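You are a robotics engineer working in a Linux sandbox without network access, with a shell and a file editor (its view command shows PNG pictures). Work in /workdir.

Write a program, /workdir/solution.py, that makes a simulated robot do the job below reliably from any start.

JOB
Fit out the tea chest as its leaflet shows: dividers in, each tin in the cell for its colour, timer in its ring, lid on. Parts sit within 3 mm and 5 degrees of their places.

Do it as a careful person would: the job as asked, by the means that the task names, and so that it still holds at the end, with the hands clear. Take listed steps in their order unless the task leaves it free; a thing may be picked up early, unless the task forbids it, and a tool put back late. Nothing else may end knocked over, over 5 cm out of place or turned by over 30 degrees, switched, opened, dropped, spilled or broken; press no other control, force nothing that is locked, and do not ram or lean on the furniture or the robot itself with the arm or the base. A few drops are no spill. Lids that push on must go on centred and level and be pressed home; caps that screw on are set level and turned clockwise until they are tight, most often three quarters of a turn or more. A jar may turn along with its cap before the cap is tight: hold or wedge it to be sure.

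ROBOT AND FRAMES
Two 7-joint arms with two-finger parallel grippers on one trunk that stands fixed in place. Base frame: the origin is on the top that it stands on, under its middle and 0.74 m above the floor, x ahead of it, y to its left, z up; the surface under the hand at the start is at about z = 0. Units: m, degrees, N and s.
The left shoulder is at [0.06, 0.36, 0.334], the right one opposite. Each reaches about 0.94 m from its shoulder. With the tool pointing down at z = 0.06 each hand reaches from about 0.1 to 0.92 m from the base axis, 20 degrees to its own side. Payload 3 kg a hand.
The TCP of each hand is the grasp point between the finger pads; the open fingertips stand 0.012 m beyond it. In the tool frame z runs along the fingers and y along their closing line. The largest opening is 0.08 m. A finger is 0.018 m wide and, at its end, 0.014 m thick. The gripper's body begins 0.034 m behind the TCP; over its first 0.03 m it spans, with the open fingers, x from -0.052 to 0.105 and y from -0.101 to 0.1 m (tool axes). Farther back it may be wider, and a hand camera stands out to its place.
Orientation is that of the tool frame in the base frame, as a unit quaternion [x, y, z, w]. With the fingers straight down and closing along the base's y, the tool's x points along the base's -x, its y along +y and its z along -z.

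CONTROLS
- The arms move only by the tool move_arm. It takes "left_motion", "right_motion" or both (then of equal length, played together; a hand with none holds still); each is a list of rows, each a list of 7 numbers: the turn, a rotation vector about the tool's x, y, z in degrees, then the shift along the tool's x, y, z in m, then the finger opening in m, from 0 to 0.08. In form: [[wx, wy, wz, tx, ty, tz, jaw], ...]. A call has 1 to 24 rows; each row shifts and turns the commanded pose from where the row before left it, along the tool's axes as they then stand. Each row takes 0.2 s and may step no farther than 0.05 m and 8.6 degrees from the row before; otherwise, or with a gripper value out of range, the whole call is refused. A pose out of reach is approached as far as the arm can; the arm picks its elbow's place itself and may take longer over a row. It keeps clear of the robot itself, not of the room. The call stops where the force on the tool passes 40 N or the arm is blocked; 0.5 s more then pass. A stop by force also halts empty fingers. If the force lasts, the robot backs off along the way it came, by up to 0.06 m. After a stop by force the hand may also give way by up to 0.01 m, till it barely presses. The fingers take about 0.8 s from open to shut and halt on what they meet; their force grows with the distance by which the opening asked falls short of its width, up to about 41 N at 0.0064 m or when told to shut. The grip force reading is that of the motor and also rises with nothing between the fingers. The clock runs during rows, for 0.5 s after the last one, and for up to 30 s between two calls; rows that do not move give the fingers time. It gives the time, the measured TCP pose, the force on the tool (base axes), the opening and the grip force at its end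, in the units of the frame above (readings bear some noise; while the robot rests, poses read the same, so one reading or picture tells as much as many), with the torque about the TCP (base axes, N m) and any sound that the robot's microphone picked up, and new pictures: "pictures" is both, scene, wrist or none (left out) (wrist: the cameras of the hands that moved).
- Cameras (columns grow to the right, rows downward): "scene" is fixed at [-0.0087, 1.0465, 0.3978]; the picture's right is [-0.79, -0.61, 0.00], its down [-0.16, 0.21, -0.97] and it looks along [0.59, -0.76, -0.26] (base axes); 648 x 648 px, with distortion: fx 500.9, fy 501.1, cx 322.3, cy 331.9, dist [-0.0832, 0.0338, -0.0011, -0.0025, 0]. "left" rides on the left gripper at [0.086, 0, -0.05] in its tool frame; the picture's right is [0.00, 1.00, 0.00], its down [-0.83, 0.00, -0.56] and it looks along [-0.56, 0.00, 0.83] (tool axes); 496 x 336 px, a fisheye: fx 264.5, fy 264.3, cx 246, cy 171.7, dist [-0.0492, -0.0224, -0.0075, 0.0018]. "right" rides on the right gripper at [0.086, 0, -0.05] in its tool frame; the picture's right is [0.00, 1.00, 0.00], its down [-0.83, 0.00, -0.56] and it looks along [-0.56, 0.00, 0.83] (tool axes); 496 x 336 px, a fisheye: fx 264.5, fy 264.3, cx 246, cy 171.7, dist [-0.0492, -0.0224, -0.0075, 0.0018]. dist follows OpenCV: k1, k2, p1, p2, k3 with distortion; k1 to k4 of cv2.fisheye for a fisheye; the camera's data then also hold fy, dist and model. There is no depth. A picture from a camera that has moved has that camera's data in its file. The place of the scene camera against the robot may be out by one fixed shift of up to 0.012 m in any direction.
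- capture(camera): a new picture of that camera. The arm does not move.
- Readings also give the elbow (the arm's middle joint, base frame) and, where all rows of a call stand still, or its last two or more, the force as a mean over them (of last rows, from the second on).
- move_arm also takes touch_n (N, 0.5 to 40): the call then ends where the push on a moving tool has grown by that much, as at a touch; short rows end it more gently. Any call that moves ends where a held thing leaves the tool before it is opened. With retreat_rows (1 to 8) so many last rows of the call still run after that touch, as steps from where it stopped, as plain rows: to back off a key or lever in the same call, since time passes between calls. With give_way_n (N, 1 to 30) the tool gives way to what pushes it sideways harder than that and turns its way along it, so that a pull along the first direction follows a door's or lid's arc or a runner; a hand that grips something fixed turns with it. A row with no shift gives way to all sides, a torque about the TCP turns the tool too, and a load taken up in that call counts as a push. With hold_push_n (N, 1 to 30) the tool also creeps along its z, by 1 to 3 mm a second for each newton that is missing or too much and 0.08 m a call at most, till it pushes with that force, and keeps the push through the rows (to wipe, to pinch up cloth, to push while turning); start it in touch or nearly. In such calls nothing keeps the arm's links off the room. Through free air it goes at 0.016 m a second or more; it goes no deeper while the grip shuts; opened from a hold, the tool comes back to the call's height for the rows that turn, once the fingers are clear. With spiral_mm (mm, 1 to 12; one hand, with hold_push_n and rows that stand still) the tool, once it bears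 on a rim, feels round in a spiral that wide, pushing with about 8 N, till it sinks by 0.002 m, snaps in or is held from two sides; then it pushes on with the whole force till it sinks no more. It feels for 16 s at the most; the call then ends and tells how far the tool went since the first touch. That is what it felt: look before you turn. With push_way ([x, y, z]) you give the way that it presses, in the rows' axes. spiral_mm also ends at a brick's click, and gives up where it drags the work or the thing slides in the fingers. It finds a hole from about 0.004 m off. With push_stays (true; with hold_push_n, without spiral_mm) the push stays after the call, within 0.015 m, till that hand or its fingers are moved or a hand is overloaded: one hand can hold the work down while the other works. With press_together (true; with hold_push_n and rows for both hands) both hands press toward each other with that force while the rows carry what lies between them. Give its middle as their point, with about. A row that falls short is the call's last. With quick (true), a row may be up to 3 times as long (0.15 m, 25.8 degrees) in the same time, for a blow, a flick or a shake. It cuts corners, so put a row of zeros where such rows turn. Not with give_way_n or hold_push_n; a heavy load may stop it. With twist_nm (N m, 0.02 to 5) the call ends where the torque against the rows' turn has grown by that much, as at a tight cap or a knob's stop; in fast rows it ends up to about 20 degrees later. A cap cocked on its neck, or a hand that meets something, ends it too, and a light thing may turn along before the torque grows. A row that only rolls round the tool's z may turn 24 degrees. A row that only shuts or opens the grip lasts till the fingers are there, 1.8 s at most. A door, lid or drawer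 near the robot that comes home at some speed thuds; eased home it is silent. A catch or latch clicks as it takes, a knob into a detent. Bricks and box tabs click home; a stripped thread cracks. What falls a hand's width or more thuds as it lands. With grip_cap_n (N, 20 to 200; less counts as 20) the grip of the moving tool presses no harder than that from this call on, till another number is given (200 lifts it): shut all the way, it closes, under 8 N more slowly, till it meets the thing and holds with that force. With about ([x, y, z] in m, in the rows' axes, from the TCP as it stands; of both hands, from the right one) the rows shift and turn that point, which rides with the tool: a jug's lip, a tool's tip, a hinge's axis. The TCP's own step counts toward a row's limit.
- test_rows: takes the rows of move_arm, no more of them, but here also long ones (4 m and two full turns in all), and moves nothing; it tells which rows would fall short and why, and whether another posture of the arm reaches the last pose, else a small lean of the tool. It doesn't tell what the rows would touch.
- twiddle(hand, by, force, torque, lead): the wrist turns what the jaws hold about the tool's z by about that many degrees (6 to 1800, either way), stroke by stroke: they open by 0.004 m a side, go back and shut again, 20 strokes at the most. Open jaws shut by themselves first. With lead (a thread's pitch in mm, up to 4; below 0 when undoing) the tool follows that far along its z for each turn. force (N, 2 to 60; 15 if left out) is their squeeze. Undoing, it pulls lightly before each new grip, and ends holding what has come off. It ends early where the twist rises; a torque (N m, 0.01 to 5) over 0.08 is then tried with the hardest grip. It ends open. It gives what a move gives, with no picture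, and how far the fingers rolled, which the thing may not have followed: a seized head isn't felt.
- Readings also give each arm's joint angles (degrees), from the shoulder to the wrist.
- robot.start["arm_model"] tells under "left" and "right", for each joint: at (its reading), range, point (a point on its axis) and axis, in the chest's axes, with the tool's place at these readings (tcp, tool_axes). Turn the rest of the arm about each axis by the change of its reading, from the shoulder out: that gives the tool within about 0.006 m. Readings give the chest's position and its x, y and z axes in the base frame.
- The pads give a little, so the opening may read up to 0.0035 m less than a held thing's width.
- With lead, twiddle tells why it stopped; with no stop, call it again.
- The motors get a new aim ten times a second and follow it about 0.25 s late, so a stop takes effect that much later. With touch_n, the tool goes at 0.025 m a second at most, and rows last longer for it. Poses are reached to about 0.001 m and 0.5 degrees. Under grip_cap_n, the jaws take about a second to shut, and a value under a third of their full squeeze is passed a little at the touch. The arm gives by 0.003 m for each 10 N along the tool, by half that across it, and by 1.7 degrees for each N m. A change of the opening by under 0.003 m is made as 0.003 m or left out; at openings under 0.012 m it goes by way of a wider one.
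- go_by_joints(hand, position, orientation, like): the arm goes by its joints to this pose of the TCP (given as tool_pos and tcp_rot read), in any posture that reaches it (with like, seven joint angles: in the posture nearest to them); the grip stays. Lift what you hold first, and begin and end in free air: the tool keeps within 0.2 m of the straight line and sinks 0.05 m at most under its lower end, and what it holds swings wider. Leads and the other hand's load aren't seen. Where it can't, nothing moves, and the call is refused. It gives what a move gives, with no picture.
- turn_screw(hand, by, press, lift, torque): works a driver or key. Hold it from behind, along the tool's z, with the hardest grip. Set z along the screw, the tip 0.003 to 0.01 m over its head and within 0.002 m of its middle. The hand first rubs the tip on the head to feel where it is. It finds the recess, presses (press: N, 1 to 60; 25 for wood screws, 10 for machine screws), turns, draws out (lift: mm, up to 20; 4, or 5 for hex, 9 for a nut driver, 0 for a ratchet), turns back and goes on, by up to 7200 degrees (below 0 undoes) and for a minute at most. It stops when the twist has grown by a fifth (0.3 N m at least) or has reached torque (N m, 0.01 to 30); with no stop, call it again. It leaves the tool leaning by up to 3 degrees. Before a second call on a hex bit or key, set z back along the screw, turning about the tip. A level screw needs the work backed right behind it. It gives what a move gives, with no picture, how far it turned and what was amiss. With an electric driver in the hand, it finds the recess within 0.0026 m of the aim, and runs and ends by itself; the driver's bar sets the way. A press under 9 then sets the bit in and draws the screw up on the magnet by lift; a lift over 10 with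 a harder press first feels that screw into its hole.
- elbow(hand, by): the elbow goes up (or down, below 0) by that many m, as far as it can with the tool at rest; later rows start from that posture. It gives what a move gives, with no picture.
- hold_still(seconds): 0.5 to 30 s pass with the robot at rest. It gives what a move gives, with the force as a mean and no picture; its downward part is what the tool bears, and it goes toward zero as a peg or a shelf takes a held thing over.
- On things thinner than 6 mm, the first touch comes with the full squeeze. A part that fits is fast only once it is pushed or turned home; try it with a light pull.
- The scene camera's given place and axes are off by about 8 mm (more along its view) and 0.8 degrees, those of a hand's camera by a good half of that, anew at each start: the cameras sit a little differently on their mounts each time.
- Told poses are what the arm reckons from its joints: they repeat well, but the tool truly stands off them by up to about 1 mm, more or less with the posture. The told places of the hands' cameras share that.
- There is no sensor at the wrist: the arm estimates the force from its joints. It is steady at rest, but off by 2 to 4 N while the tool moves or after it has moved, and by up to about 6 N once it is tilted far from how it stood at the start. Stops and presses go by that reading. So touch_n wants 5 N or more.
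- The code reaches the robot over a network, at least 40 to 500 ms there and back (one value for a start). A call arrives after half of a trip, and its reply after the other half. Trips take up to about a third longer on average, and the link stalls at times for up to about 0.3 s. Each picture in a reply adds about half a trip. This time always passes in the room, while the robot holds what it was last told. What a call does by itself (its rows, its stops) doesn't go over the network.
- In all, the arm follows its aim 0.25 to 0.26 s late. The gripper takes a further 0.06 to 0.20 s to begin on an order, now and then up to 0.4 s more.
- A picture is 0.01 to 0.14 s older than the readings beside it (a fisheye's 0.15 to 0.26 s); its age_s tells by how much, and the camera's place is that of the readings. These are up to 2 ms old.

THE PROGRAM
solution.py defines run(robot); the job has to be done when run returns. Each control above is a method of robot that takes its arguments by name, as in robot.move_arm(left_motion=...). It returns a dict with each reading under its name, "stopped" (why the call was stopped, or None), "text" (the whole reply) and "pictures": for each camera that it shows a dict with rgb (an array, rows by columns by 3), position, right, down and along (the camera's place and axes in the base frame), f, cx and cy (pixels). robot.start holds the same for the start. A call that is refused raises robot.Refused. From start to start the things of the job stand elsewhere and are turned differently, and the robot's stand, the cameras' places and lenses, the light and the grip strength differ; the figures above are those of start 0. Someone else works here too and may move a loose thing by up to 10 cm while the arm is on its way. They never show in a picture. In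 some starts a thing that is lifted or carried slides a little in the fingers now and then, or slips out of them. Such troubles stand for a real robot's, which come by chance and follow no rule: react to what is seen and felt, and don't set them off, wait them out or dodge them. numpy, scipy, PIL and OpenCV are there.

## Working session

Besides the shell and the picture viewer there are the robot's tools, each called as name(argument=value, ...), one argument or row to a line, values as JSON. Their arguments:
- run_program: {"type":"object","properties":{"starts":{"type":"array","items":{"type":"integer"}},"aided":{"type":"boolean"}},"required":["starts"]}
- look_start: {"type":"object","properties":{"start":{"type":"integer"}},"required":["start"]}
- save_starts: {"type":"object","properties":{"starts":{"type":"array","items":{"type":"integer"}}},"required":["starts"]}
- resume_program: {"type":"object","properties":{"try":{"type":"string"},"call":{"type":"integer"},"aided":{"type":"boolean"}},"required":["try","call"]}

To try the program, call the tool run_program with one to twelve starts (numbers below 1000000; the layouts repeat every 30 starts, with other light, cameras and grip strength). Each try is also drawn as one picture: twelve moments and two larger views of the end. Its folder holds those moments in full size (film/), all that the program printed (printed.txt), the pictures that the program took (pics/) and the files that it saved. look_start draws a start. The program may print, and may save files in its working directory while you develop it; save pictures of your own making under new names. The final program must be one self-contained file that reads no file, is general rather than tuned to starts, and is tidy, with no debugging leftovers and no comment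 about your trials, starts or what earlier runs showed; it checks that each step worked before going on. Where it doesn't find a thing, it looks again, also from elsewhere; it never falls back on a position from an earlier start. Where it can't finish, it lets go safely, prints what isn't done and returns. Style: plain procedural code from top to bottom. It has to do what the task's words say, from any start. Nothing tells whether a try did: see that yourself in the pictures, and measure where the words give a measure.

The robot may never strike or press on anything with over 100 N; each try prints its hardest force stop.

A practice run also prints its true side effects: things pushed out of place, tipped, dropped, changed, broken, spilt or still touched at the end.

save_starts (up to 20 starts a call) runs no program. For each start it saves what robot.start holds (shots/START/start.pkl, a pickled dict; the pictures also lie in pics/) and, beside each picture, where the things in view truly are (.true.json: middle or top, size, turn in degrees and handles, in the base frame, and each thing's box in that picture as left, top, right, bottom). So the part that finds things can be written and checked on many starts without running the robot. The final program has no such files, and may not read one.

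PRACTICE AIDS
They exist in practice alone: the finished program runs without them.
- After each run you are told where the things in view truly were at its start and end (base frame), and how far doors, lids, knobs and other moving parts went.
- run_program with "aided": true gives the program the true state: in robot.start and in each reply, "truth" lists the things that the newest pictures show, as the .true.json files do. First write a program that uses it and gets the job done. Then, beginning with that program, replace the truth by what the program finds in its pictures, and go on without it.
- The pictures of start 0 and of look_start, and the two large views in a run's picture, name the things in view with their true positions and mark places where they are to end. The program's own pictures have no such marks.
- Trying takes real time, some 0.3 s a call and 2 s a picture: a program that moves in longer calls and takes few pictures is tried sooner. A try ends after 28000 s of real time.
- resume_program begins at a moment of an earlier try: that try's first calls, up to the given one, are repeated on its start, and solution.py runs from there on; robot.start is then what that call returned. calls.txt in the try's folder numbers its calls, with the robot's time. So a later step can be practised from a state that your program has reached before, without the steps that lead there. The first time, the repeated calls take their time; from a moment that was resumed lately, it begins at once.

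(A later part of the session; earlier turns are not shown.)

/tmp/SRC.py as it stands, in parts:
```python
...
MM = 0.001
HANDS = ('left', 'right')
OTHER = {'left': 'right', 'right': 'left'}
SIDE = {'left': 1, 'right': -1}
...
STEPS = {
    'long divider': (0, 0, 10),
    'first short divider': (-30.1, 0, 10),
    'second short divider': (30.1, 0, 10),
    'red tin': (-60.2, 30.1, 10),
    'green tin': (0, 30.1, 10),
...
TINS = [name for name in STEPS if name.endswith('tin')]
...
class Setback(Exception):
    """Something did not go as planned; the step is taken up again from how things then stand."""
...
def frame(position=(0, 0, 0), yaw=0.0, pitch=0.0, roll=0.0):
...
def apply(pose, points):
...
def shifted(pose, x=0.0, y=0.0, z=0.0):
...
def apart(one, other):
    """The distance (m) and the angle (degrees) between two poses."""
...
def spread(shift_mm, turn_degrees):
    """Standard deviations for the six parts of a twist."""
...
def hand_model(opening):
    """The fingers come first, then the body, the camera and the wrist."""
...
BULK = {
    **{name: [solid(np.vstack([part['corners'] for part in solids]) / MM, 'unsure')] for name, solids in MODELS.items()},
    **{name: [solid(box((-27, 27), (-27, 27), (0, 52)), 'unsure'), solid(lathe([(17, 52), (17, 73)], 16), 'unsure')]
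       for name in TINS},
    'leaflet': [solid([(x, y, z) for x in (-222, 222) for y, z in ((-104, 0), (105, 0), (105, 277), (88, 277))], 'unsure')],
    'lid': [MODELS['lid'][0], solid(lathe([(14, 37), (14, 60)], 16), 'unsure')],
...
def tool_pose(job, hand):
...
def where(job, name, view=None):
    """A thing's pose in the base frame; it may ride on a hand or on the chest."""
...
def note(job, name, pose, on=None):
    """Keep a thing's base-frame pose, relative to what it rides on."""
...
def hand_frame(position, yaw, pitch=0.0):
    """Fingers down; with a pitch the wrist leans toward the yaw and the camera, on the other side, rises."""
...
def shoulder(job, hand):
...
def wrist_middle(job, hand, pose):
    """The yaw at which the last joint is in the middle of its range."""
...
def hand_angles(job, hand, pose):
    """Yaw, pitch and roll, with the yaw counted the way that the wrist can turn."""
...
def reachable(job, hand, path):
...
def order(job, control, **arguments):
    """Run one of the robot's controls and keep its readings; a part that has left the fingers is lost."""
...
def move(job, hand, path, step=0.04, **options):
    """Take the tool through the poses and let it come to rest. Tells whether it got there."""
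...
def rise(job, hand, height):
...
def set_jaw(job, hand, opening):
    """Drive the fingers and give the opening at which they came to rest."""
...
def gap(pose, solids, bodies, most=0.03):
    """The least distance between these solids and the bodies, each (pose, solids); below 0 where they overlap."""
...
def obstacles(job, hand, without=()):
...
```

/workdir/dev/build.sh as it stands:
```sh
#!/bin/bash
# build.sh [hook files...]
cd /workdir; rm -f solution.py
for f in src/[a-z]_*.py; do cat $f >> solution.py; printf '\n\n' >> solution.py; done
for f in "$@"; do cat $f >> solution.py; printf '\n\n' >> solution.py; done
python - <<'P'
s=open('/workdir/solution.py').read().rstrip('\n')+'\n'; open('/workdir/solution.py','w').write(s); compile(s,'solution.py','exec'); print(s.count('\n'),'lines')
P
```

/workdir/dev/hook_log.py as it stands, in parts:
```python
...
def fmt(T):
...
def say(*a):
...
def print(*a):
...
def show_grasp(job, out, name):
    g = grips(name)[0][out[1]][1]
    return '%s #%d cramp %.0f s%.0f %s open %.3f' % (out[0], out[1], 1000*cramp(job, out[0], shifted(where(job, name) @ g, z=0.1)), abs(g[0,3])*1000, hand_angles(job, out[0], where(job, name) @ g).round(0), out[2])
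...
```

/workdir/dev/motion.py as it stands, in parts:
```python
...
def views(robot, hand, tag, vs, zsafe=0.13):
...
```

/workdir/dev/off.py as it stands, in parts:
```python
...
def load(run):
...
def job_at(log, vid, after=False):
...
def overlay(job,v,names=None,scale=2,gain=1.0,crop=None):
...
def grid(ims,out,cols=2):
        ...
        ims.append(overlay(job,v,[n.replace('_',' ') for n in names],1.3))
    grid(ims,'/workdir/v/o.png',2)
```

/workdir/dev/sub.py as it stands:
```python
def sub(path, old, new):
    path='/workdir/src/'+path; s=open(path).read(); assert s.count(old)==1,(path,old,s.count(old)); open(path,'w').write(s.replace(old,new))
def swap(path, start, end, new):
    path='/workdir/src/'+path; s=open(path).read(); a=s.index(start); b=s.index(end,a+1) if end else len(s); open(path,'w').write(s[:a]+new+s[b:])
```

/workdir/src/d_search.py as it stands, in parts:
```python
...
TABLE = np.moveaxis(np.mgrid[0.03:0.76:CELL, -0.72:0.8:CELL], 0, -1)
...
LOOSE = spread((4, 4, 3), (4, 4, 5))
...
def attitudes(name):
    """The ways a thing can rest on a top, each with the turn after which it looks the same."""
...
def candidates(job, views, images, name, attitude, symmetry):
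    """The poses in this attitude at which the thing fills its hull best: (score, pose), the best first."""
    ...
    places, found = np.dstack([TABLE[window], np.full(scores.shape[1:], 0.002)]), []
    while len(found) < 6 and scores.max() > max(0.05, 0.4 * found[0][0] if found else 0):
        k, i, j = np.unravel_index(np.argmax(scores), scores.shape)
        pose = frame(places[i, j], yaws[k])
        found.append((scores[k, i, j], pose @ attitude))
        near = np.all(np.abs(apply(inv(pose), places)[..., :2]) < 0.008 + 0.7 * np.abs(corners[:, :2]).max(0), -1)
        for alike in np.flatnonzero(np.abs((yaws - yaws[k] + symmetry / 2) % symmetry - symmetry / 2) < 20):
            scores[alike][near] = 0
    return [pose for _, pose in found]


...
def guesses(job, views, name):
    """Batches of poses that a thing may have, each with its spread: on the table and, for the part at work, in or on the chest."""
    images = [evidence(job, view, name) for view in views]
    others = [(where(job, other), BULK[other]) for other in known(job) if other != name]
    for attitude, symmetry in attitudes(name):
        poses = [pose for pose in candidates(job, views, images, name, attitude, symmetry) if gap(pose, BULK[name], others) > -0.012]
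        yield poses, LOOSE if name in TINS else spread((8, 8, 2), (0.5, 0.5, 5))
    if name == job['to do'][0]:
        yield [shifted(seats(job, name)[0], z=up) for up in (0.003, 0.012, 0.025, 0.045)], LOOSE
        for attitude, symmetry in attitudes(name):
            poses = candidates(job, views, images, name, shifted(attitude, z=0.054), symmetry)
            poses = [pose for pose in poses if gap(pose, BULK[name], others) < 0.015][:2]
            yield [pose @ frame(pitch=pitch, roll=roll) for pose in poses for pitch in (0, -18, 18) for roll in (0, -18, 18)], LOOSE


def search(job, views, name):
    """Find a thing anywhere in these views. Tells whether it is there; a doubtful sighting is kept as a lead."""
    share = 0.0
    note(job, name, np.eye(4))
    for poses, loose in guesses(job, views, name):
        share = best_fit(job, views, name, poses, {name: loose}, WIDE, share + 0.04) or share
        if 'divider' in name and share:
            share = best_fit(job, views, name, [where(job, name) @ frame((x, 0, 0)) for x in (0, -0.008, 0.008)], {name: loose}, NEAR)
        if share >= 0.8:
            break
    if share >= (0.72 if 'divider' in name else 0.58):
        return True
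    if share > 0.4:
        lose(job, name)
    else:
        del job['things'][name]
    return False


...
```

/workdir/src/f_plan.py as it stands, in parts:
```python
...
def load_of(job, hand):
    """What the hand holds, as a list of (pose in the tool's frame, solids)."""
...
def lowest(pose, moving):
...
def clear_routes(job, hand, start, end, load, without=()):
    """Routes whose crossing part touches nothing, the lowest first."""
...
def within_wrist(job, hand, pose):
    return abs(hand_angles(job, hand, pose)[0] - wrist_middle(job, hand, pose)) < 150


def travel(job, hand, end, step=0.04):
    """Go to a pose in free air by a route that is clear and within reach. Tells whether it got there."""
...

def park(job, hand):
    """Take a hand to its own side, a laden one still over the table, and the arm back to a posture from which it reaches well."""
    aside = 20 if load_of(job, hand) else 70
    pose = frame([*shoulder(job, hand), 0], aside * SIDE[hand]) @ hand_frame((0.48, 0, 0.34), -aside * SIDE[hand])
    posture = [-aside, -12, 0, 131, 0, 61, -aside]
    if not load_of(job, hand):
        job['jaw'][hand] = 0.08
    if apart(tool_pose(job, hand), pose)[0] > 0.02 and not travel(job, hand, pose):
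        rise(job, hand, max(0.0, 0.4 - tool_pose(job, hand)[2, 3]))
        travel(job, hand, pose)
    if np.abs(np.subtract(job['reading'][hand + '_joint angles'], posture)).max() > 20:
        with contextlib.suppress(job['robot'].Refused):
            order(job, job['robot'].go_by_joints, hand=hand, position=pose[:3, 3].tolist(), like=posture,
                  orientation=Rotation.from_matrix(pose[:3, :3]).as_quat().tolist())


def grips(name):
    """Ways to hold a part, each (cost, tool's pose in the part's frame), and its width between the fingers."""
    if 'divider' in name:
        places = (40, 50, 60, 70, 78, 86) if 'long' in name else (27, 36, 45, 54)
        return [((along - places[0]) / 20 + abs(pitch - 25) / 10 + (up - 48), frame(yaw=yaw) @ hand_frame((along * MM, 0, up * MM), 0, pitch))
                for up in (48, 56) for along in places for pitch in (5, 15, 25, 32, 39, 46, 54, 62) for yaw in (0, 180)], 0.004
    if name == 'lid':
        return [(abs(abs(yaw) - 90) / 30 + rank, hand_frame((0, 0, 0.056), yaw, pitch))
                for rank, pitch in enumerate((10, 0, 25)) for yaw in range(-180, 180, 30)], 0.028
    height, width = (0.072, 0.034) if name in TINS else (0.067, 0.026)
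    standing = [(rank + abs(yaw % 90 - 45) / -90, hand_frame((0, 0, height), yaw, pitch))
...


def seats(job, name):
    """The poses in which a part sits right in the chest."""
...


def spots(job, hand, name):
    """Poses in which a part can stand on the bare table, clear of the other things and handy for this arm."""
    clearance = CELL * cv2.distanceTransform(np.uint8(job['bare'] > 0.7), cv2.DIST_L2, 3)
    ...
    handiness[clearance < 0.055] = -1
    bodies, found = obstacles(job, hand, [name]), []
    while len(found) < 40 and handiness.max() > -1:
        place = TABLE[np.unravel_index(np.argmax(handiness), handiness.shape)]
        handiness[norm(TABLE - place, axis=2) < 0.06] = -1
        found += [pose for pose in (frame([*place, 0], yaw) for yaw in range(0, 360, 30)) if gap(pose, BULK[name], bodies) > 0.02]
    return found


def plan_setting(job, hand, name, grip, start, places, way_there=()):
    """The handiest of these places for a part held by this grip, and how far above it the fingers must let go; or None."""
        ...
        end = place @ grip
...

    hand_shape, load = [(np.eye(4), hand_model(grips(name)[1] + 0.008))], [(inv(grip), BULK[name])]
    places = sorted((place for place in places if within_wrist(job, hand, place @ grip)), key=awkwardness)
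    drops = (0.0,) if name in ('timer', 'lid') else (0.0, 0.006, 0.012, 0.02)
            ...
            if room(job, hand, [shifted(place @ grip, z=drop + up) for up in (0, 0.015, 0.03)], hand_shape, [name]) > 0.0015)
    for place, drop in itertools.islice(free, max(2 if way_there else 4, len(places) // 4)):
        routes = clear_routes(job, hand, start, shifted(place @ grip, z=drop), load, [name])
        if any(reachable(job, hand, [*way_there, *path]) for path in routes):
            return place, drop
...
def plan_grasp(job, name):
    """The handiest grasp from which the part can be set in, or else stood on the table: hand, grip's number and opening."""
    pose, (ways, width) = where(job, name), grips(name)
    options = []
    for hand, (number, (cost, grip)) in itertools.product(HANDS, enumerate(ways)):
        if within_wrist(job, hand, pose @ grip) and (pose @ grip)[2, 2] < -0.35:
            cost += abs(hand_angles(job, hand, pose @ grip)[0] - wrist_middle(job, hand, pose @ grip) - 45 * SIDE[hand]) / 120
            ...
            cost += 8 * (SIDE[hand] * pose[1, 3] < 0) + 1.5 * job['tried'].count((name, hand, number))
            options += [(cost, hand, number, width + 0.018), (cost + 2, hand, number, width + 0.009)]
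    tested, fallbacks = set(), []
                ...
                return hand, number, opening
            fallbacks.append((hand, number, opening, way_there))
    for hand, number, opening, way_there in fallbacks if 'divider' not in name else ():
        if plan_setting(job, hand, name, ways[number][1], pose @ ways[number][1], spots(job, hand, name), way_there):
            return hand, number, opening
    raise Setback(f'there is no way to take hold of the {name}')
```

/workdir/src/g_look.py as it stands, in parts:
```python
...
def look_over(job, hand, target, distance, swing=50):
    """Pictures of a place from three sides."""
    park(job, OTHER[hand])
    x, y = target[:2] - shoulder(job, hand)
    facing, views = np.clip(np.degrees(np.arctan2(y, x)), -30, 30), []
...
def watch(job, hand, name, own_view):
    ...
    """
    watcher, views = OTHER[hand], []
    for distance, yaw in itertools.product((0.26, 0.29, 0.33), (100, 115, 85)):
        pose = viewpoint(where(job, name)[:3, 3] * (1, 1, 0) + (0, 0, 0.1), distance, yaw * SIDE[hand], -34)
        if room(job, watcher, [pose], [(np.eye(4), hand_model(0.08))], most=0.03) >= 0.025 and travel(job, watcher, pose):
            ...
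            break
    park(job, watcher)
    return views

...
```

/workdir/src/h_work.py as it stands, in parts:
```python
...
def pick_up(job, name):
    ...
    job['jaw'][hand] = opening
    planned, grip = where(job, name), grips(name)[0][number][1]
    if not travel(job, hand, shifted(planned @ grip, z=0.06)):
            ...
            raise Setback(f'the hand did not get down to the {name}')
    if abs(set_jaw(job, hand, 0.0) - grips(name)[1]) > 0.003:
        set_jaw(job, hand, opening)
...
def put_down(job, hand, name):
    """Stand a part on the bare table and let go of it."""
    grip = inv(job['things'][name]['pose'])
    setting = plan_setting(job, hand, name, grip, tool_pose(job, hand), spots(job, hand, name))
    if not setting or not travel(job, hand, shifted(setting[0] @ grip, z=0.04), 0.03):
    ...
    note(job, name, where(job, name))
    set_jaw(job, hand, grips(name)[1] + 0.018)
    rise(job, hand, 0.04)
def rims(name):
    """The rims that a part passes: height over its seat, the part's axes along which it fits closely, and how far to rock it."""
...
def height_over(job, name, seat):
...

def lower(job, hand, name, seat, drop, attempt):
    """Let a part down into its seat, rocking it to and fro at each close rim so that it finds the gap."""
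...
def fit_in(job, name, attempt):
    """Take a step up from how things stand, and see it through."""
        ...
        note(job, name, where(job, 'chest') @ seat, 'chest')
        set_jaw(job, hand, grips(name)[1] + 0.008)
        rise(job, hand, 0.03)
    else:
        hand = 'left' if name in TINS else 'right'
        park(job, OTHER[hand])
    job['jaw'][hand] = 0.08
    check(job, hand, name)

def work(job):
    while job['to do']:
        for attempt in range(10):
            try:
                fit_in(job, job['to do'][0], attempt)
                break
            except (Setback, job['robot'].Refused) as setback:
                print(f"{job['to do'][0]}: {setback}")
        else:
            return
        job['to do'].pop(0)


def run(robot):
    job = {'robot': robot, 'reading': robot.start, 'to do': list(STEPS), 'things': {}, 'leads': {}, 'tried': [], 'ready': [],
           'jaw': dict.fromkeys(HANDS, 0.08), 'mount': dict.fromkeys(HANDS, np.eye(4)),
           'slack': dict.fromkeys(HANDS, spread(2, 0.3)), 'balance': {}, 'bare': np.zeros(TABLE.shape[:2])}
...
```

```bash
cd /workdir && grep -h "held thing left" runs/01[1358]_start*/trace.txt | sed 's/{.*}//' | cut -c1-150; for s in 42 41; do grep -B6 "did not go down" runs/019_start$s/trace.txt | grep -E "settle|short|TOUCH" | cut -c1-140; done
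```

```text
445  !! move_arm right stopped in row 6 (right hand): the held thing left  [-0.4, 0.3, 0.6] [0.3846, -0.2754, 0.0854] 0.0
339  !! move_arm left stopped in row 5 (left hand): the held thing left   [0.2, -1.2, 0.8] [0.368, 0.3163, 0.1723] 0.0
398  !! move_arm left stopped in row 10 (left hand): the held thing left  [-0.4, 0.1, 0.6] [0.3509, 0.2885, 0.1726] 0.0
363  !! move_arm left stopped in row 13 (left hand): the held thing left  [0.4, 3.3, 0.5] [0.3456, 0.3414, 0.1741] 0.0
416  !! move_arm left stopped in row 5 (left hand): the held thing left   [-0.3, 1.0, -2.4] [0.354, 0.3054, 0.1734] 0.0
422  !! move_arm right stopped in row 4 (right hand): the held thing left  [0.0, 0.2, -1.4] [0.4118, -0.1625, 0.1564] 0.0
517  !! left  the held thing left the tool; the commanded pose is now the  [-1.0, 1.3, 1.3] [0.3652, 0.353, 0.1721] 0.0
601  !! left  the held thing left the tool; the commanded pose is now the  [-0.8, 0.7, 0.5] [0.2127, 0.326, 0.1003] 0.0
104  settle (0.1 0.2 65.6 | 179.9 0.3 -0.3)
111  !! right  TOUCH; the commanded pose now lies on the row's line, as fa  [1.0, 1.1, 0.8] [0.3289, 0.2229, 0.0654] 0.0034
111  move short right by (3.9 -0.5 -7.4 | -0.0 0.4 -0.0) (0.8 0.5 18.7 | 179.9 0.7 -0.3)
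128  settle (0.2 0.1 65.7 | -179.9 0.2 0.1)
135  !! right  TOUCH; the commanded pose now lies on the row's line, as fa  [1.1, 1.5, 2.4] [0.3285, 0.2214, 0.0653] 0.0034
135  move short right by (0.7 0.0 -9.4 | 0.1 -0.1 -0.1) (-1.0 -0.1 19.3 | 180.0 0.1 0.2)
112  settle (-0.5 0.2 64.6 | 179.8 -0.1 0.3)
119  !! right  TOUCH; the commanded pose now lies on the row's line, as fa  [0.6, 4.3, 2.8] [0.2937, 0.2182, 0.0811] 0.0032
119  move short right by (10.1 1.3 -20.1 | -0.0 -0.2 0.2) (-2.5 -0.9 32.3 | 180.0 -0.3 0.1)
231  fit [224, 228] second short divider 0.91 d(0.1 0.2 0.6 | 0.0 -0.1 -0.0)
244  settle (29.6 0.2 66.1 | -89.5 0.4 0.0)
254  !! right  TOUCH; the commanded pose now lies on the row's line, as fa  [-0.6, 0.4, 3.1] [0.2661, 0.1417, 0.0763] 0.0032
254  move short right by (7.2 -0.2 -17.2 | 0.0 -0.3 -0.5) (29.8 -0.9 28.5 | -89.7 0.1 0.4)
255  PRINT second short divider: the second short divider did not go down
```

```bash
cd /workdir && cat > dev/h_x.py <<'E'
def dev_run(robot):
    job = {'robot': robot, 'reading': robot.start, 'to do': list(STEPS), 'things': {}, 'leads': {}, 'tried': [], 'ready': [],
           'jaw': dict.fromkeys(HANDS, 0.08), 'mount': dict.fromkeys(HANDS, np.eye(4)), 'bare': np.zeros(TABLE.shape[:2])}
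    for hand in HANDS:
        raised = shifted(tool_pose(job, hand), z=max(0, 0.35 - tool_pose(job, hand)[2, 3]))
        move(job, hand, [raised, hand_frame((0.38, raised[1, 3], 0.35), 0)])
        park(job, hand)
    move(job, 'right', [hand_frame((0.42, -0.4, 0.3), 45), hand_frame((0.33, -0.1, 0.25), 90, 20)])
    for aside, r, z in ((45, .34, .34), (45, .65, .34), (70, .48, .34), (70, .7, .34), (90, .48, .34), (90, .7, .34), (110, .48, .34), (110, .7, .34), (135, .48, .34), (135, .7, .34)):
        pose = frame([*shoulder(job, 'left'), 0], aside) @ hand_frame((r, 0, z), -45)
        ok = move(job, 'left', [pose]); out = []
        for x, pitch in ((0.29, 25), (0.29, 46), (0.33, 32)):
            lo, hi = 0.05, 0.45
            for _ in range(6):
                mid = (lo + hi) / 2
                if reachable(job, 'right', [hand_frame((x, 0.0, 0.15), 92, pitch), hand_frame((x, mid, 0.15), 92, pitch)]): lo = mid
                else: hi = mid
            out.append(round(lo, 3))
        say(aside, r, ok, np.round(job['reading']['left_joint angles'][:4]), out)
E
dev/build.sh dev/hook_log.py dev/h_x.py; grep -n "^ *[0-9] " runs/019_start40/calls.txt | head -3
```

```text
1348 lines
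1:1 1.7 s move_arm
2:2 1.9 s test_rows
3:3 6.3 s move_arm
```

run_program(
  starts=[40],
  aided=true,
)

```text
start 40: the program ran to its end; ended at 100 s after 200 calls; force stops 0; side effects: none; picture: runs/020_start40/film.png
truly, at the start (base frame, m): tea chest middle [0.316, 0.142, 0.031], turned -91.0 degrees; long divider middle [0.23, -0.239, 0.029], turned -73.0 degrees; short divider middle [0.265, -0.185, 0.029], turned 17.0 degrees; short divider middle [0.313, -0.17, 0.029], turned 17.0 degrees; red tea tin middle [0.379, 0.54, 0.041], turned -21.0 degrees; green tea tin middle [0.289, 0.503, 0.041], turned -156.0 degrees; blue tea tin middle [0.475, 0.441, 0.045], turned 155.0 degrees; yellow tea tin middle [0.207, 0.508, 0.045], turned -47.0 degrees; black tea tin middle [0.407, 0.424, 0.041], turned 105.0 degrees; orange tea tin middle [0.262, 0.385, 0.041], turned -78.0 degrees; sand timer middle [0.322, -0.293, 0.039], turned -73.0 degrees; tea chest lid middle [0.424, -0.169, 0.034], turned -73.0 degrees; tea chest leaflet middle [0.563, 0.133, 0.133], turned -85.0 degrees; parts tray middle [0.345, 0.465, 0.007], turned -78.0 degrees; filter hopper middle [0.93, 0.14, 0.313], turned 40.0 degrees; filter jug lid middle [0.93, 0.14, 0.393], turned 40.0 degrees
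truly, at the end (base frame, m): tea chest middle [0.316, 0.142, 0.031], turned -91.0 degrees; long divider middle [0.23, -0.239, 0.029], turned -73.0 degrees; short divider middle [0.265, -0.185, 0.029], turned 17.0 degrees; short divider middle [0.313, -0.17, 0.029], turned 17.0 degrees; red tea tin middle [0.379, 0.54, 0.041], turned -21.0 degrees; green tea tin middle [0.289, 0.503, 0.041], turned -156.0 degrees; blue tea tin middle [0.475, 0.441, 0.045], turned 155.0 degrees; yellow tea tin middle [0.207, 0.508, 0.045], turned -47.0 degrees; black tea tin middle [0.407, 0.424, 0.041], turned 105.0 degrees; orange tea tin middle [0.262, 0.385, 0.041], turned -78.0 degrees; sand timer middle [0.322, -0.293, 0.039], turned -73.0 degrees; tea chest lid middle [0.424, -0.169, 0.034], turned -73.0 degrees; parts tray middle [0.352, -0.202, 0.01], turned -73.0 degrees; tea chest leaflet middle [0.563, 0.133, 0.133], turned -85.0 degrees
-1 setbacks; []
```

```bash
cd /workdir && cat runs/020_start40/trace.txt | cut -c1-150; grep -c "other arm" runs/020_start40/tests.txt; grep "fall short" runs/020_start40/tests.txt | grep -v "other arm" | cut -c1-200 | head -5
```

```text
  4 joints left took 1.8 s [-69.0, -11.9, -1.0, 130.8, -0.3, 61.1, -69.8]
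  9 joints right took 3.2 s [-68.7, -11.9, -1.2, 130.8, -0.4, 61.0, -69.8]
 29 45 0.34 True [-58. -39.  11. 153.] [0.219, 0.131, 0.237]
 48 45 0.65 True [-58.  18.  15.  94.] [0.225, 0.144, 0.225]
 67 70 0.48 True [-74. -12.   4. 131.] [0.225, 0.144, 0.225]
 86 70 0.7 True [-71.  28.   2.  79.] [0.237, 0.156, 0.231]
105 90 0.48 True [-85. -12.  -5. 131.] [0.237, 0.156, 0.231]
124 90 0.7 True [-84.  28.  -7.  79.] [0.25, 0.169, 0.244]
143 110 0.48 True [-94. -12. -15. 130.] [0.25, 0.169, 0.244]
162 110 0.7 True [-97.  29. -18.  78.] [0.269, 0.188, 0.256]
181 135 0.48 True [-104.  -13.  -30.  130.] [0.263, 0.181, 0.256]
200 135 0.7 True [-114.   30.  -28.   78.] [0.287, 0.206, 0.275]
200 end t=96 real 143
86
196 right of 13: right hand would fall short: row 12, 13 (row 12: the arm is stretched; short by 0.037 m and 0.0 degrees; no clear posture reaches the last pose from here)
199 right of 12: right hand would fall short: row 12 (row 12: the arm is stretched; short by 0.012 m and 0.0 degrees; no clear posture reaches the last pose from here; it does with the tool turned by 
```

```bash
cd /workdir/dev && python - <<'E'
from sub import *
swap('f_plan.py','def park','def seats','''def park(job, hand, away=False):
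    """Take a hand to its own side, a laden one still over the table, in a posture from which the arm reaches well.

    Turned away, the shoulder leaves more room to the other arm.
    """
    def station(aside):
        return frame([*shoulder(job, hand), 0], aside * SIDE[hand]) @ hand_frame((0.48, 0, 0.34), -60 * SIDE[hand])

    first, last = (20, 20) if load_of(job, hand) else (60, 145 if away else 60)
    if not load_of(job, hand):
        job['jaw'][hand] = 0.08
    if min(apart(tool_pose(job, hand), station(aside))[0] for aside in (first, 145)) > 0.02 and not travel(job, hand, station(first)):
        rise(job, hand, max(0.0, 0.4 - tool_pose(job, hand)[2, 3]))
        if not travel(job, hand, station(first)):
            last = first
    posture, pose = [-last, -12, 0, 131, 0, 61, -60], station(last)
    if np.abs(np.subtract(job['reading'][hand + '_joint angles'], posture)).max() > 20:
        with contextlib.suppress(job['robot'].Refused):
            order(job, job['robot'].go_by_joints, hand=hand, position=pose[:3, 3].tolist(), like=posture,
                  orientation=Rotation.from_matrix(pose[:3, :3]).as_quat().tolist())


def grips(name):
    """Ways to hold a part, each (cost, tool's pose in the part's frame)."""
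    if 'divider' in name:
        places = (40, 50, 60, 70, 78, 86) if 'long' in name else (27, 36, 45, 54)
        return [((along - places[0]) / 20 + abs(pitch - 25) / 10 + (up - 48), frame(yaw=yaw) @ hand_frame((along * MM, 0, up * MM), 0, pitch))
                for up in (48, 56) for along in places for pitch in (5, 15, 25, 32, 39, 46, 54, 62) for yaw in (0, 180)]
    if name == 'lid':
        return [(abs(abs(yaw) - 90) / 30 + rank, hand_frame((0, 0, 0.056), yaw, pitch))
                for rank, pitch in enumerate((10, 0, 25)) for yaw in range(-180, 180, 30)]
    height = 0.072 if name in TINS else 0.067
    standing = [(rank + abs(yaw % 90 - 45) / -90, hand_frame((0, 0, height), yaw, pitch))
                for rank, pitch in enumerate((10, 0, 25, 35, 45)) for yaw in range(-180, 180, 15)]
    lying = [(6, hand_frame((0, 0, height - 0.003), yaw, pitch) @ frame((0, 0, -0.005))) for yaw, pitch in ((90, 66), (90, 76), (-90, -50))]
    by_body = [(20, hand_frame((0, 0.022, up), 90, 90) @ frame(yaw=turn)) for up in (0.03, 0.042, 0.014) for turn in (0, 180)]
    return standing + lying + by_body * (name in TINS)


def girth(name, grip):
    """A part's width between the fingers."""
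    if name in TINS:
        return 0.034 if grip[2, 3] > 0.055 else 0.054
    return {'lid': 0.028, 'timer': 0.026}.get(name, 0.004)


''')
sub('f_plan.py',"def spots(job, hand, name):\n    \"\"\"Poses in which a part can stand on the bare table,","def spots(job, hand, name, grip):\n    \"\"\"Poses in which a part can rest on the bare table, upright if the grip allows,")
sub('f_plan.py',"upright if the grip allows, clear of the other things and handy for this arm.","upright if the grip allows, clear of the things and handy for this arm.")
sub('f_plan.py',"""    bodies, found = obstacles(job, hand, [name]), []
""","""    attitude, _ = attitudes(name)[0 if grip[2, 2] < -0.15 else -1]
    bodies, found = obstacles(job, hand, [name]), []
""")
sub('f_plan.py',"(frame([*place, 0], yaw) for yaw in range(0, 360, 30))","(frame([*place, 0], yaw) @ attitude for yaw in range(0, 360, 30))")
sub('f_plan.py',"hand_model(grips(name)[1] + 0.008))], [(inv","hand_model(girth(name, grip) + 0.008))], [(inv")
sub('f_plan.py',"places if within_wrist(job, hand, place @ grip)), key","places if within_wrist(job, hand, place @ grip)), key")
sub('f_plan.py',"""    return abs(hand_angles(job, hand, pose)[0] - wrist_middle(job, hand, pose)) < 150
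""","""    return pose[2, 2] < -0.15 and abs(hand_angles(job, hand, pose)[0] - wrist_middle(job, hand, pose)) < 150
""")
sub('f_plan.py',"""        routes = clear_routes(job, hand, start, shifted(place @ grip, z=drop), load, [name])
""","""        routes = clear_routes(job, hand, start, shifted(place @ grip, y=reserve, z=drop), load, [name])
""")
sub('f_plan.py',"""    for place, drop in itertools.islice(""","""    reserve = -0.015 * SIDE[hand] * bool(way_there)
    for place, drop in itertools.islice(""")
sub('f_plan.py',"""    pose, (ways, width) = where(job, name), grips(name)
    options = []
""","""    pose, ways, options = where(job, name), grips(name), []
""")
sub('f_plan.py'," and (pose @ grip)[2, 2] < -0.35:",":")
sub('f_plan.py',"width + 0.018), (cost + 2, hand, number, width + 0.009)]","girth(name, grip) + 0.018), (cost + 2, hand, number, girth(name, grip) + 0.009)]")
swap('f_plan.py',"            fallbacks.append(","    raise Setback(f'there is no way to take","""            fallbacks.append((hand, number, opening, way_there))
    for hand, number, opening, way_there in fallbacks if 'divider' not in name else ():
        grip = ways[number][1]
        if plan_setting(job, hand, name, grip, pose @ grip, spots(job, hand, name, grip), way_there):
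            return hand, number, opening
""")
sub('f_plan.py',"or else stood on the table","or else put on the table")
sub('h_work.py',"""    for hand in HANDS:
        park(job, hand)
    hand, number""","""    for hand in HANDS:
        park(job, hand, away=SIDE[hand] * where(job, name)[1, 3] < 0)
    hand, number""")
sub('h_work.py',"grips(name)[0][number][1]","grips(name)[number][1]")
sub('h_work.py',"set_jaw(job, hand, 0.0) - grips(name)[1]","set_jaw(job, hand, 0.0) - girth(name, grip)")
sub('h_work.py',"spots(job, hand, name))","spots(job, hand, name, grip))")
sub('h_work.py',"Stand a part on the bare table","Put a part on the bare table")
sub('h_work.py',"set_jaw(job, hand, grips(name)[1] + 0.018)","set_jaw(job, hand, girth(name, grip) + 0.018)")
sub('h_work.py',"set_jaw(job, hand, grips(name)[1] + 0.008)","set_jaw(job, hand, girth(name, grip) + 0.008)")
sub('h_work.py',"""        park(job, OTHER[hand])
        setting = plan_setting(job, hand, name, inv(job['things'][name]['pose']), tool_pose""","""        park(job, OTHER[hand], away=True)
        grip = inv(job['things'][name]['pose'])
        setting = plan_setting(job, hand, name, grip, tool_pose""")
sub('h_work.py',"""        hand = 'left' if name in TINS else 'right'
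        park(job, OTHER[hand])
""","""        hand = 'left' if name in TINS else 'right'
        park(job, OTHER[hand], away=True)
""")
swap('h_work.py','def lower',"    if name == 'lid':\n        move",'''def feel_down(job, hand, end):
    """Go down till something bears up; a stop after good headway may be no more than a rub at the side. Tells whether it got there."""
    height = np.inf
    while height - tool_pose(job, hand)[2, 3] > 0.004:
        height = tool_pose(job, hand)[2, 3]
        if move(job, hand, [end], 0.003, touch_n=9):
            return True
    return False


def lower(job, hand, name, seat, drop, attempt):
    """Let a part down into its seat, rocking it to and fro at each close rim so that it finds the gap."""
    start, axes = tool_pose(job, hand), where(job, name)[:3, :3]
    seated = shifted(start, z=-height_over(job, name, seat))
    for rim, ways, stroke in rims(name):
        if ways:
            stroke *= 1 + 0.25 * (attempt % 4)
            rocking = [shifted(seated, *stroke * np.sin(beat * np.pi / 4) * axes[:2, ways[beat // 8 % len(ways)]], rim + (1 - beat / 8) * MM)
                       for beat in range(33)]
            if not (feel_down(job, hand, rocking[0]) and move(job, hand, rocking, 0.003, touch_n=25)):
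                break
    else:
        feel_down(job, hand, shifted(seated, z=drop))
''')
swap('h_work.py','def work','def run','''def work(job):
    """Go through the steps, till one does not succeed within its attempts and its time."""
    for name in STEPS:
        begun = job['reading']['time']
        for attempt in range(12):
            if name in job['to do'] and job['reading']['time'] < begun + 700:
                try:
                    fit_in(job, name, attempt)
                    job['to do'].remove(name)
                except (Setback, job['robot'].Refused) as setback:
                    print(f'{name}: {setback}')
        if name in job['to do']:
            return


''')
sub('g_look.py',"""    park(job, OTHER[hand])
    x, y""","""    park(job, OTHER[hand], away=True)
    leave_station(job, hand)
    x, y""")
sub('g_look.py',"""    watcher, views = OTHER[hand], []
""","""    watcher, views = OTHER[hand], []
    park(job, watcher)
""")
sub('g_look.py',"    park(job, watcher)\n    return views","    park(job, watcher, away=True)\n    return views")
sub('g_look.py',"    leave_station(job, hand)\n","    if tool_pose(job, hand)[0, 3] < 0:\n        park(job, hand)\n")
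swap('d_search.py',"        for attitude, symmetry in attitudes(name):\n            poses = candidates(job, views, images, name, shifted","def search",'''        found = []
        for tilt, level in itertools.product((0, 25, 50, 90), (0.0, 0.014, 0.028, 0.042, 0.056)):
            attitude = shifted(frame(roll=tilt), z=level - lowest(frame(roll=tilt), [(np.eye(4), BULK[name])]))
            found += candidates(job, views, images, name, attitude, 360)[:2]
        yield [pose for _, pose in sorted(found, key=lambda each: -each[0])[:12]], spread(8, 12)


''')
sub('d_search.py',"    return [pose for _, pose in found]\n","    return found\n")
sub('d_search.py',"poses = [pose for pose in candidates(job, views, images, name, attitude, symmetry) if","poses = [pose for _, pose in candidates(job, views, images, name, attitude, symmetry) if")
sub('d_search.py',"on the table and, for the part at work, in or on the chest.","on the table and, for the part at work, in its seat or askew.")
s=open('hook_log.py').read().replace("grips(name)[0][out[1]][1]","grips(name)[out[1]][1]"); open('hook_log.py','w').write(s)
E
cat > tsearch2.py <<'E'
from off import *
# tsearch2.py run:id,id,id:name ...
ims=[]
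for a in sys.argv[1:]:
    run,ids,name=a.split(':'); name=name.replace('_',' '); log=load(run); ids=[int(i) for i in ids.split(',')]
    job,_=job_at(log,ids[0]); job['to do']=[name]; views=[job_at(log,i)[1] for i in ids]; job['things'].pop(name,None)
    _bf=best_fit; shares=[]
    def best_fit(*a,**k):
        r=_bf(*a,**k); shares.append(round(r,2)); return r
    t=time.time(); ok=search(job,views,name); best_fit=_bf
    truth=[t_ for t_ in views[0]['truth'] if name.split()[0] in t_['name']]
    print(a,ok,shares,'%.0fs'%(time.time()-t), fmt(where(job,name)) if ok else '', apply(where(job,name),np.array([0,0,0.0365])).round(3) if ok else '', [t_.get('middle') for t_ in truth])
    for v in views:
        if ok: ims.append(overlay(job,v,[name],2.5,crop=280))
        else:
            note(job,name,frame(np.array(truth[0]['middle'])-(0,0,0.035))); ims.append(overlay(job,v,[name],2.5,crop=280))
grid(ims,'/workdir/v/o.png',6)
E
python tsearch2.py 019_start42:432,435,438:blue_tin 019_start63:350,353,356:blue_tin 019_start42:298,301,304:red_tin 019_start41:394,397,400:green_tin
```

```text
019_start42:432,435,438:blue_tin False [] 23s   [None]Traceback (most recent call last):
  File "/workdir/dev/tsearch2.py", line 16, in <module>
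    note(job,name,frame(np.array(truth[0]['middle'])-(0,0,0.035))); ims.append(overlay(job,v,[name],2.5,crop=280))
                                 ~~~~~~~~^^^^^^^^^^
KeyError: 'middle'
```

View /workdir/v/o.png

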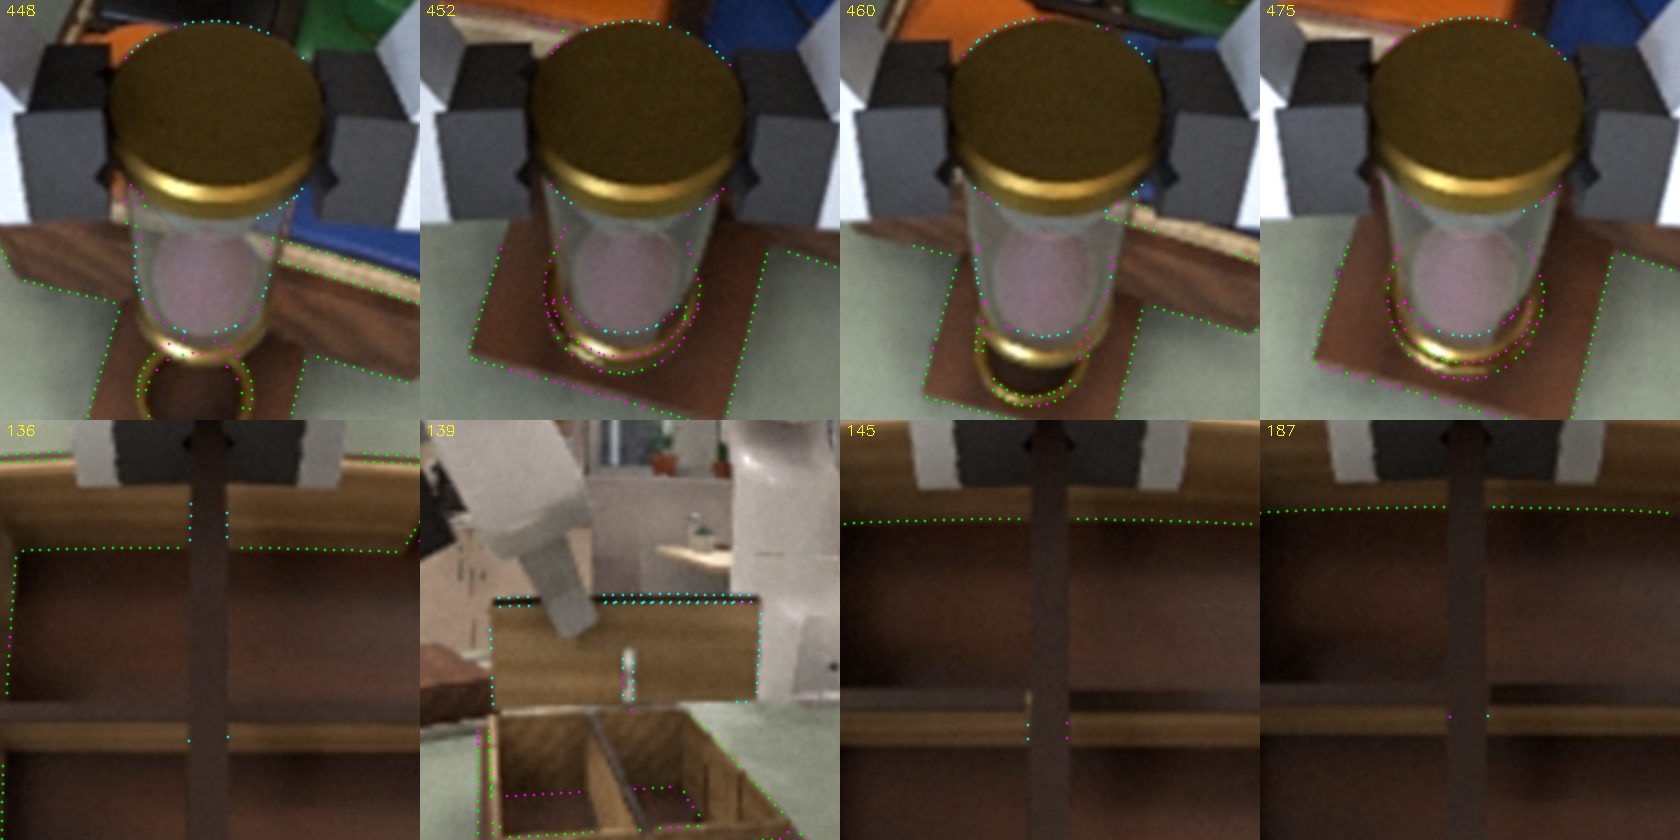

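```bash
cd /workdir/dev && cat > tsearch2.py <<'E'
import off
from off import *
# tsearch2.py run:id,id,id:name ...
ims=[]; shares=[]; _bf=off.best_fit
def bf(*a,**k):
    r=_bf(*a,**k); shares.append((round(r,2),fmt(a[0]['things'][a[2]]['pose'])) if r else 0); return r
off.best_fit=bf
for a in sys.argv[1:]:
    run,ids,name=a.split(':'); name=name.replace('_',' '); log=load(run); ids=[int(i) for i in ids.split(',')]
    job,_=job_at(log,ids[0]); job['to do']=[name]; views=[job_at(log,i)[1] for i in ids]; job['things'].pop(name,None); shares.clear()
    t=time.time(); ok=search(job,views,name)
    truth=[t_ for v in views for t_ in v['truth'] if name.split()[0] in t_['name']][0]; c=[truth[k] for k in truth if k in('middle','centre','position','pos','center')]
    print(a,ok,shares,'%.0fs'%(time.time()-t), c or list(truth))
    if not ok: note(job,name,frame(np.array(c[0])-(0,0,0.035)))
    for v in views: ims.append(overlay(job,v,[name],2.5,crop=260))
grid(ims,'/workdir/v/o.png',6)
E
python tsearch2.py 019_start42:432,435,438:blue_tin 019_start63:350,353,356:blue_tin 019_start42:298,301,304:red_tin 019_start41:394,397,400:green_tin
```

```text
019_start42:432,435,438:blue_tin False [(np.float64(0.25), '(389.1 104.1 4.8 | 3.5 3.7 -0.2)'), 0, (np.float64(0.32), '(368.4 118.9 31.7 | -79.9 -3.7 2.3)'), (np.float64(0.43), '(336.0 100.1 30.0 | 95.1 -4.4 98.6)')] 24s [[0.376, 0.111, 0.075]]
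019_start63:350,353,356:blue_tin True [(np.float64(0.1), '(332.0 -43.4 5.2 | -0.4 -1.2 -1.8)'), (np.float64(0.24), '(307.7 -66.6 27.7 | 137.2 2.2 90.8)'), (np.float64(0.44), '(328.3 -40.1 15.0 | -92.6 5.4 -1.1)'), (np.float64(0.84), '(338.8 -36.8 48.2 | -90.4 -2.3 39.9)')] 23s [[0.316, -0.035, 0.078]]
019_start42:298,301,304:red_tin True [(np.float64(0.74), '(390.6 365.4 9.6 | 48.0 2.4 -5.2)'), 0, 0, (np.float64(0.81), '(391.7 362.8 10.8 | -131.5 -3.6 9.2)')] 26s [[0.389, 0.369, 0.046]]
019_start41:394,397,400:green_tin True [(np.float64(0.53), '(422.7 163.2 1.4 | 24.5 -0.5 2.8)'), (np.float64(0.73), '(411.4 185.7 28.8 | 26.2 0.7 91.9)'), 0, (np.float64(0.8), '(411.8 185.9 29.5 | 25.0 -0.0 92.2)')] 22s [[0.429, 0.154, 0.027]]
```

View /workdir/v/o.png

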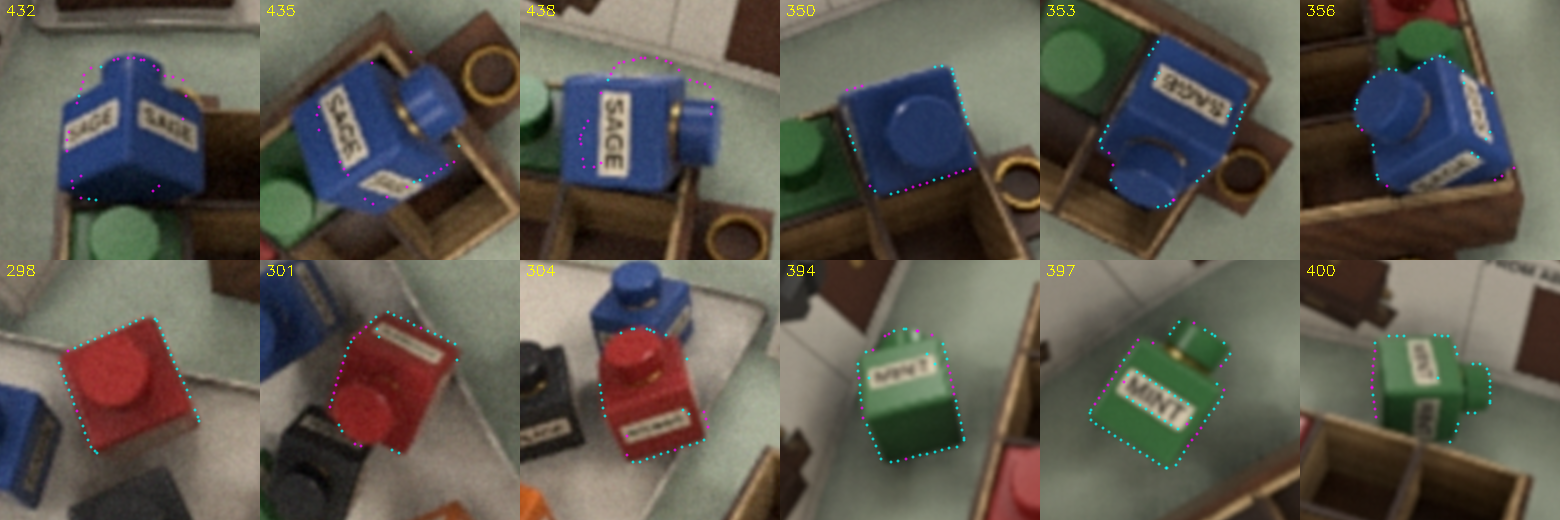

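```bash
cd /workdir/dev && python - <<'E'
from sub import *
swap('d_search.py',"    if name == job['to do'][0]:","def search",'''    if name in [tried[0] for tried in job['tried']]:
        yield [shifted(seats(job, name)[0], z=up) for up in (0.003, 0.012, 0.025, 0.045)], LOOSE
        found = []
        for tilt, spin in ((0, 0), (25, 0), (25, 90), (50, 0), (50, 45), (90, 0), (90, 45)):
            attitude = frame(roll=tilt) @ frame(yaw=spin)
            for level in np.arange(0, 0.08, 0.015) - lowest(attitude, [(np.eye(4), BULK[name])]):
                found += candidates(job, views, images, name, shifted(attitude, z=level), 360)[:2]
        yield [pose for _, pose in sorted(found, key=lambda each: -each[0])[:16]], spread(8, 12)


''')
sub('d_search.py',"for the part at work, in its seat or askew.","once it has been handled, in its seat or askew.")
sub('f_plan.py',"""frame((0, 0, -0.005))) for yaw, pitch in ((90, 66), (90, 76), (-90, -50))]""","""frame((0, 0, -0.005)))
             for up in (45, 90, 135) for yaw, pitch in ((up, 66), (up, 76), (up - 180, -50))]""")
E
sed -i "s/job\['to do'\]=\[name\];/job['tried']=[(name,)];/" tsearch2.py; python tsearch2.py 019_start42:432,435,438:blue_tin 015_start33:561,564:lid 2>&1 | tail -3 | cut -c1-400; grep -n "fit .*lid\|search" ../runs/015_start33/trace.txt | sed -n '/lid/p' | tail -n +4 | head -8
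```

```text
    e=views_of(log)[vid]; things,mount=e[2],e[3]; v=fat(e[1])
      ~~~~~~~~~~~~~^^^^^
KeyError: 561
261:545  fit [539, 542] lid 0.69 d(0.4 -0.4 0.2 | 0.0 -0.2 0.0)
271:565  fit [559, 562, 565] lid 0.90 d(1.0 -2.5 4.5 | 0.1 0.3 3.6)
274:576  search [570, 573, 576] lid 0.90 NO
275:585  search [579, 582, 585] lid 0.00 NO
276:594  search [588, 591, 594] lid 0.00 NO
281:609  search [597, 609] lid 0.00 NO
282:618  search [612, 615, 618] lid 0.00 NO
291:642  search [633] lid 0.00 NO
```

```bash
cd /workdir/dev && python tsearch2.py 019_start42:432,435,438:blue_tin 015_start33:570,573,576:lid 2>&1 | tail -3 | cut -c1-400; cd .. && dev/build.sh dev/hook_log.py
```

```text
019_start42:432,435,438:blue_tin False [(np.float64(0.25), '(389.1 104.1 4.8 | 3.5 3.7 -0.2)'), 0, (np.float64(0.32), '(368.4 118.9 31.7 | -79.9 -3.7 2.3)'), (np.float64(0.37), '(383.1 108.0 21.2 | 94.8 -7.7 -1.7)')] 44s [[0.376, 0.111, 0.075]]
015_start33:570,573,576:lid True [0, (np.float64(0.82), '(299.0 24.7 58.3 | -90.0 0.0 -2.8)')] 4s [[0.3, 0.024, 0.088]]
1362 lines
```

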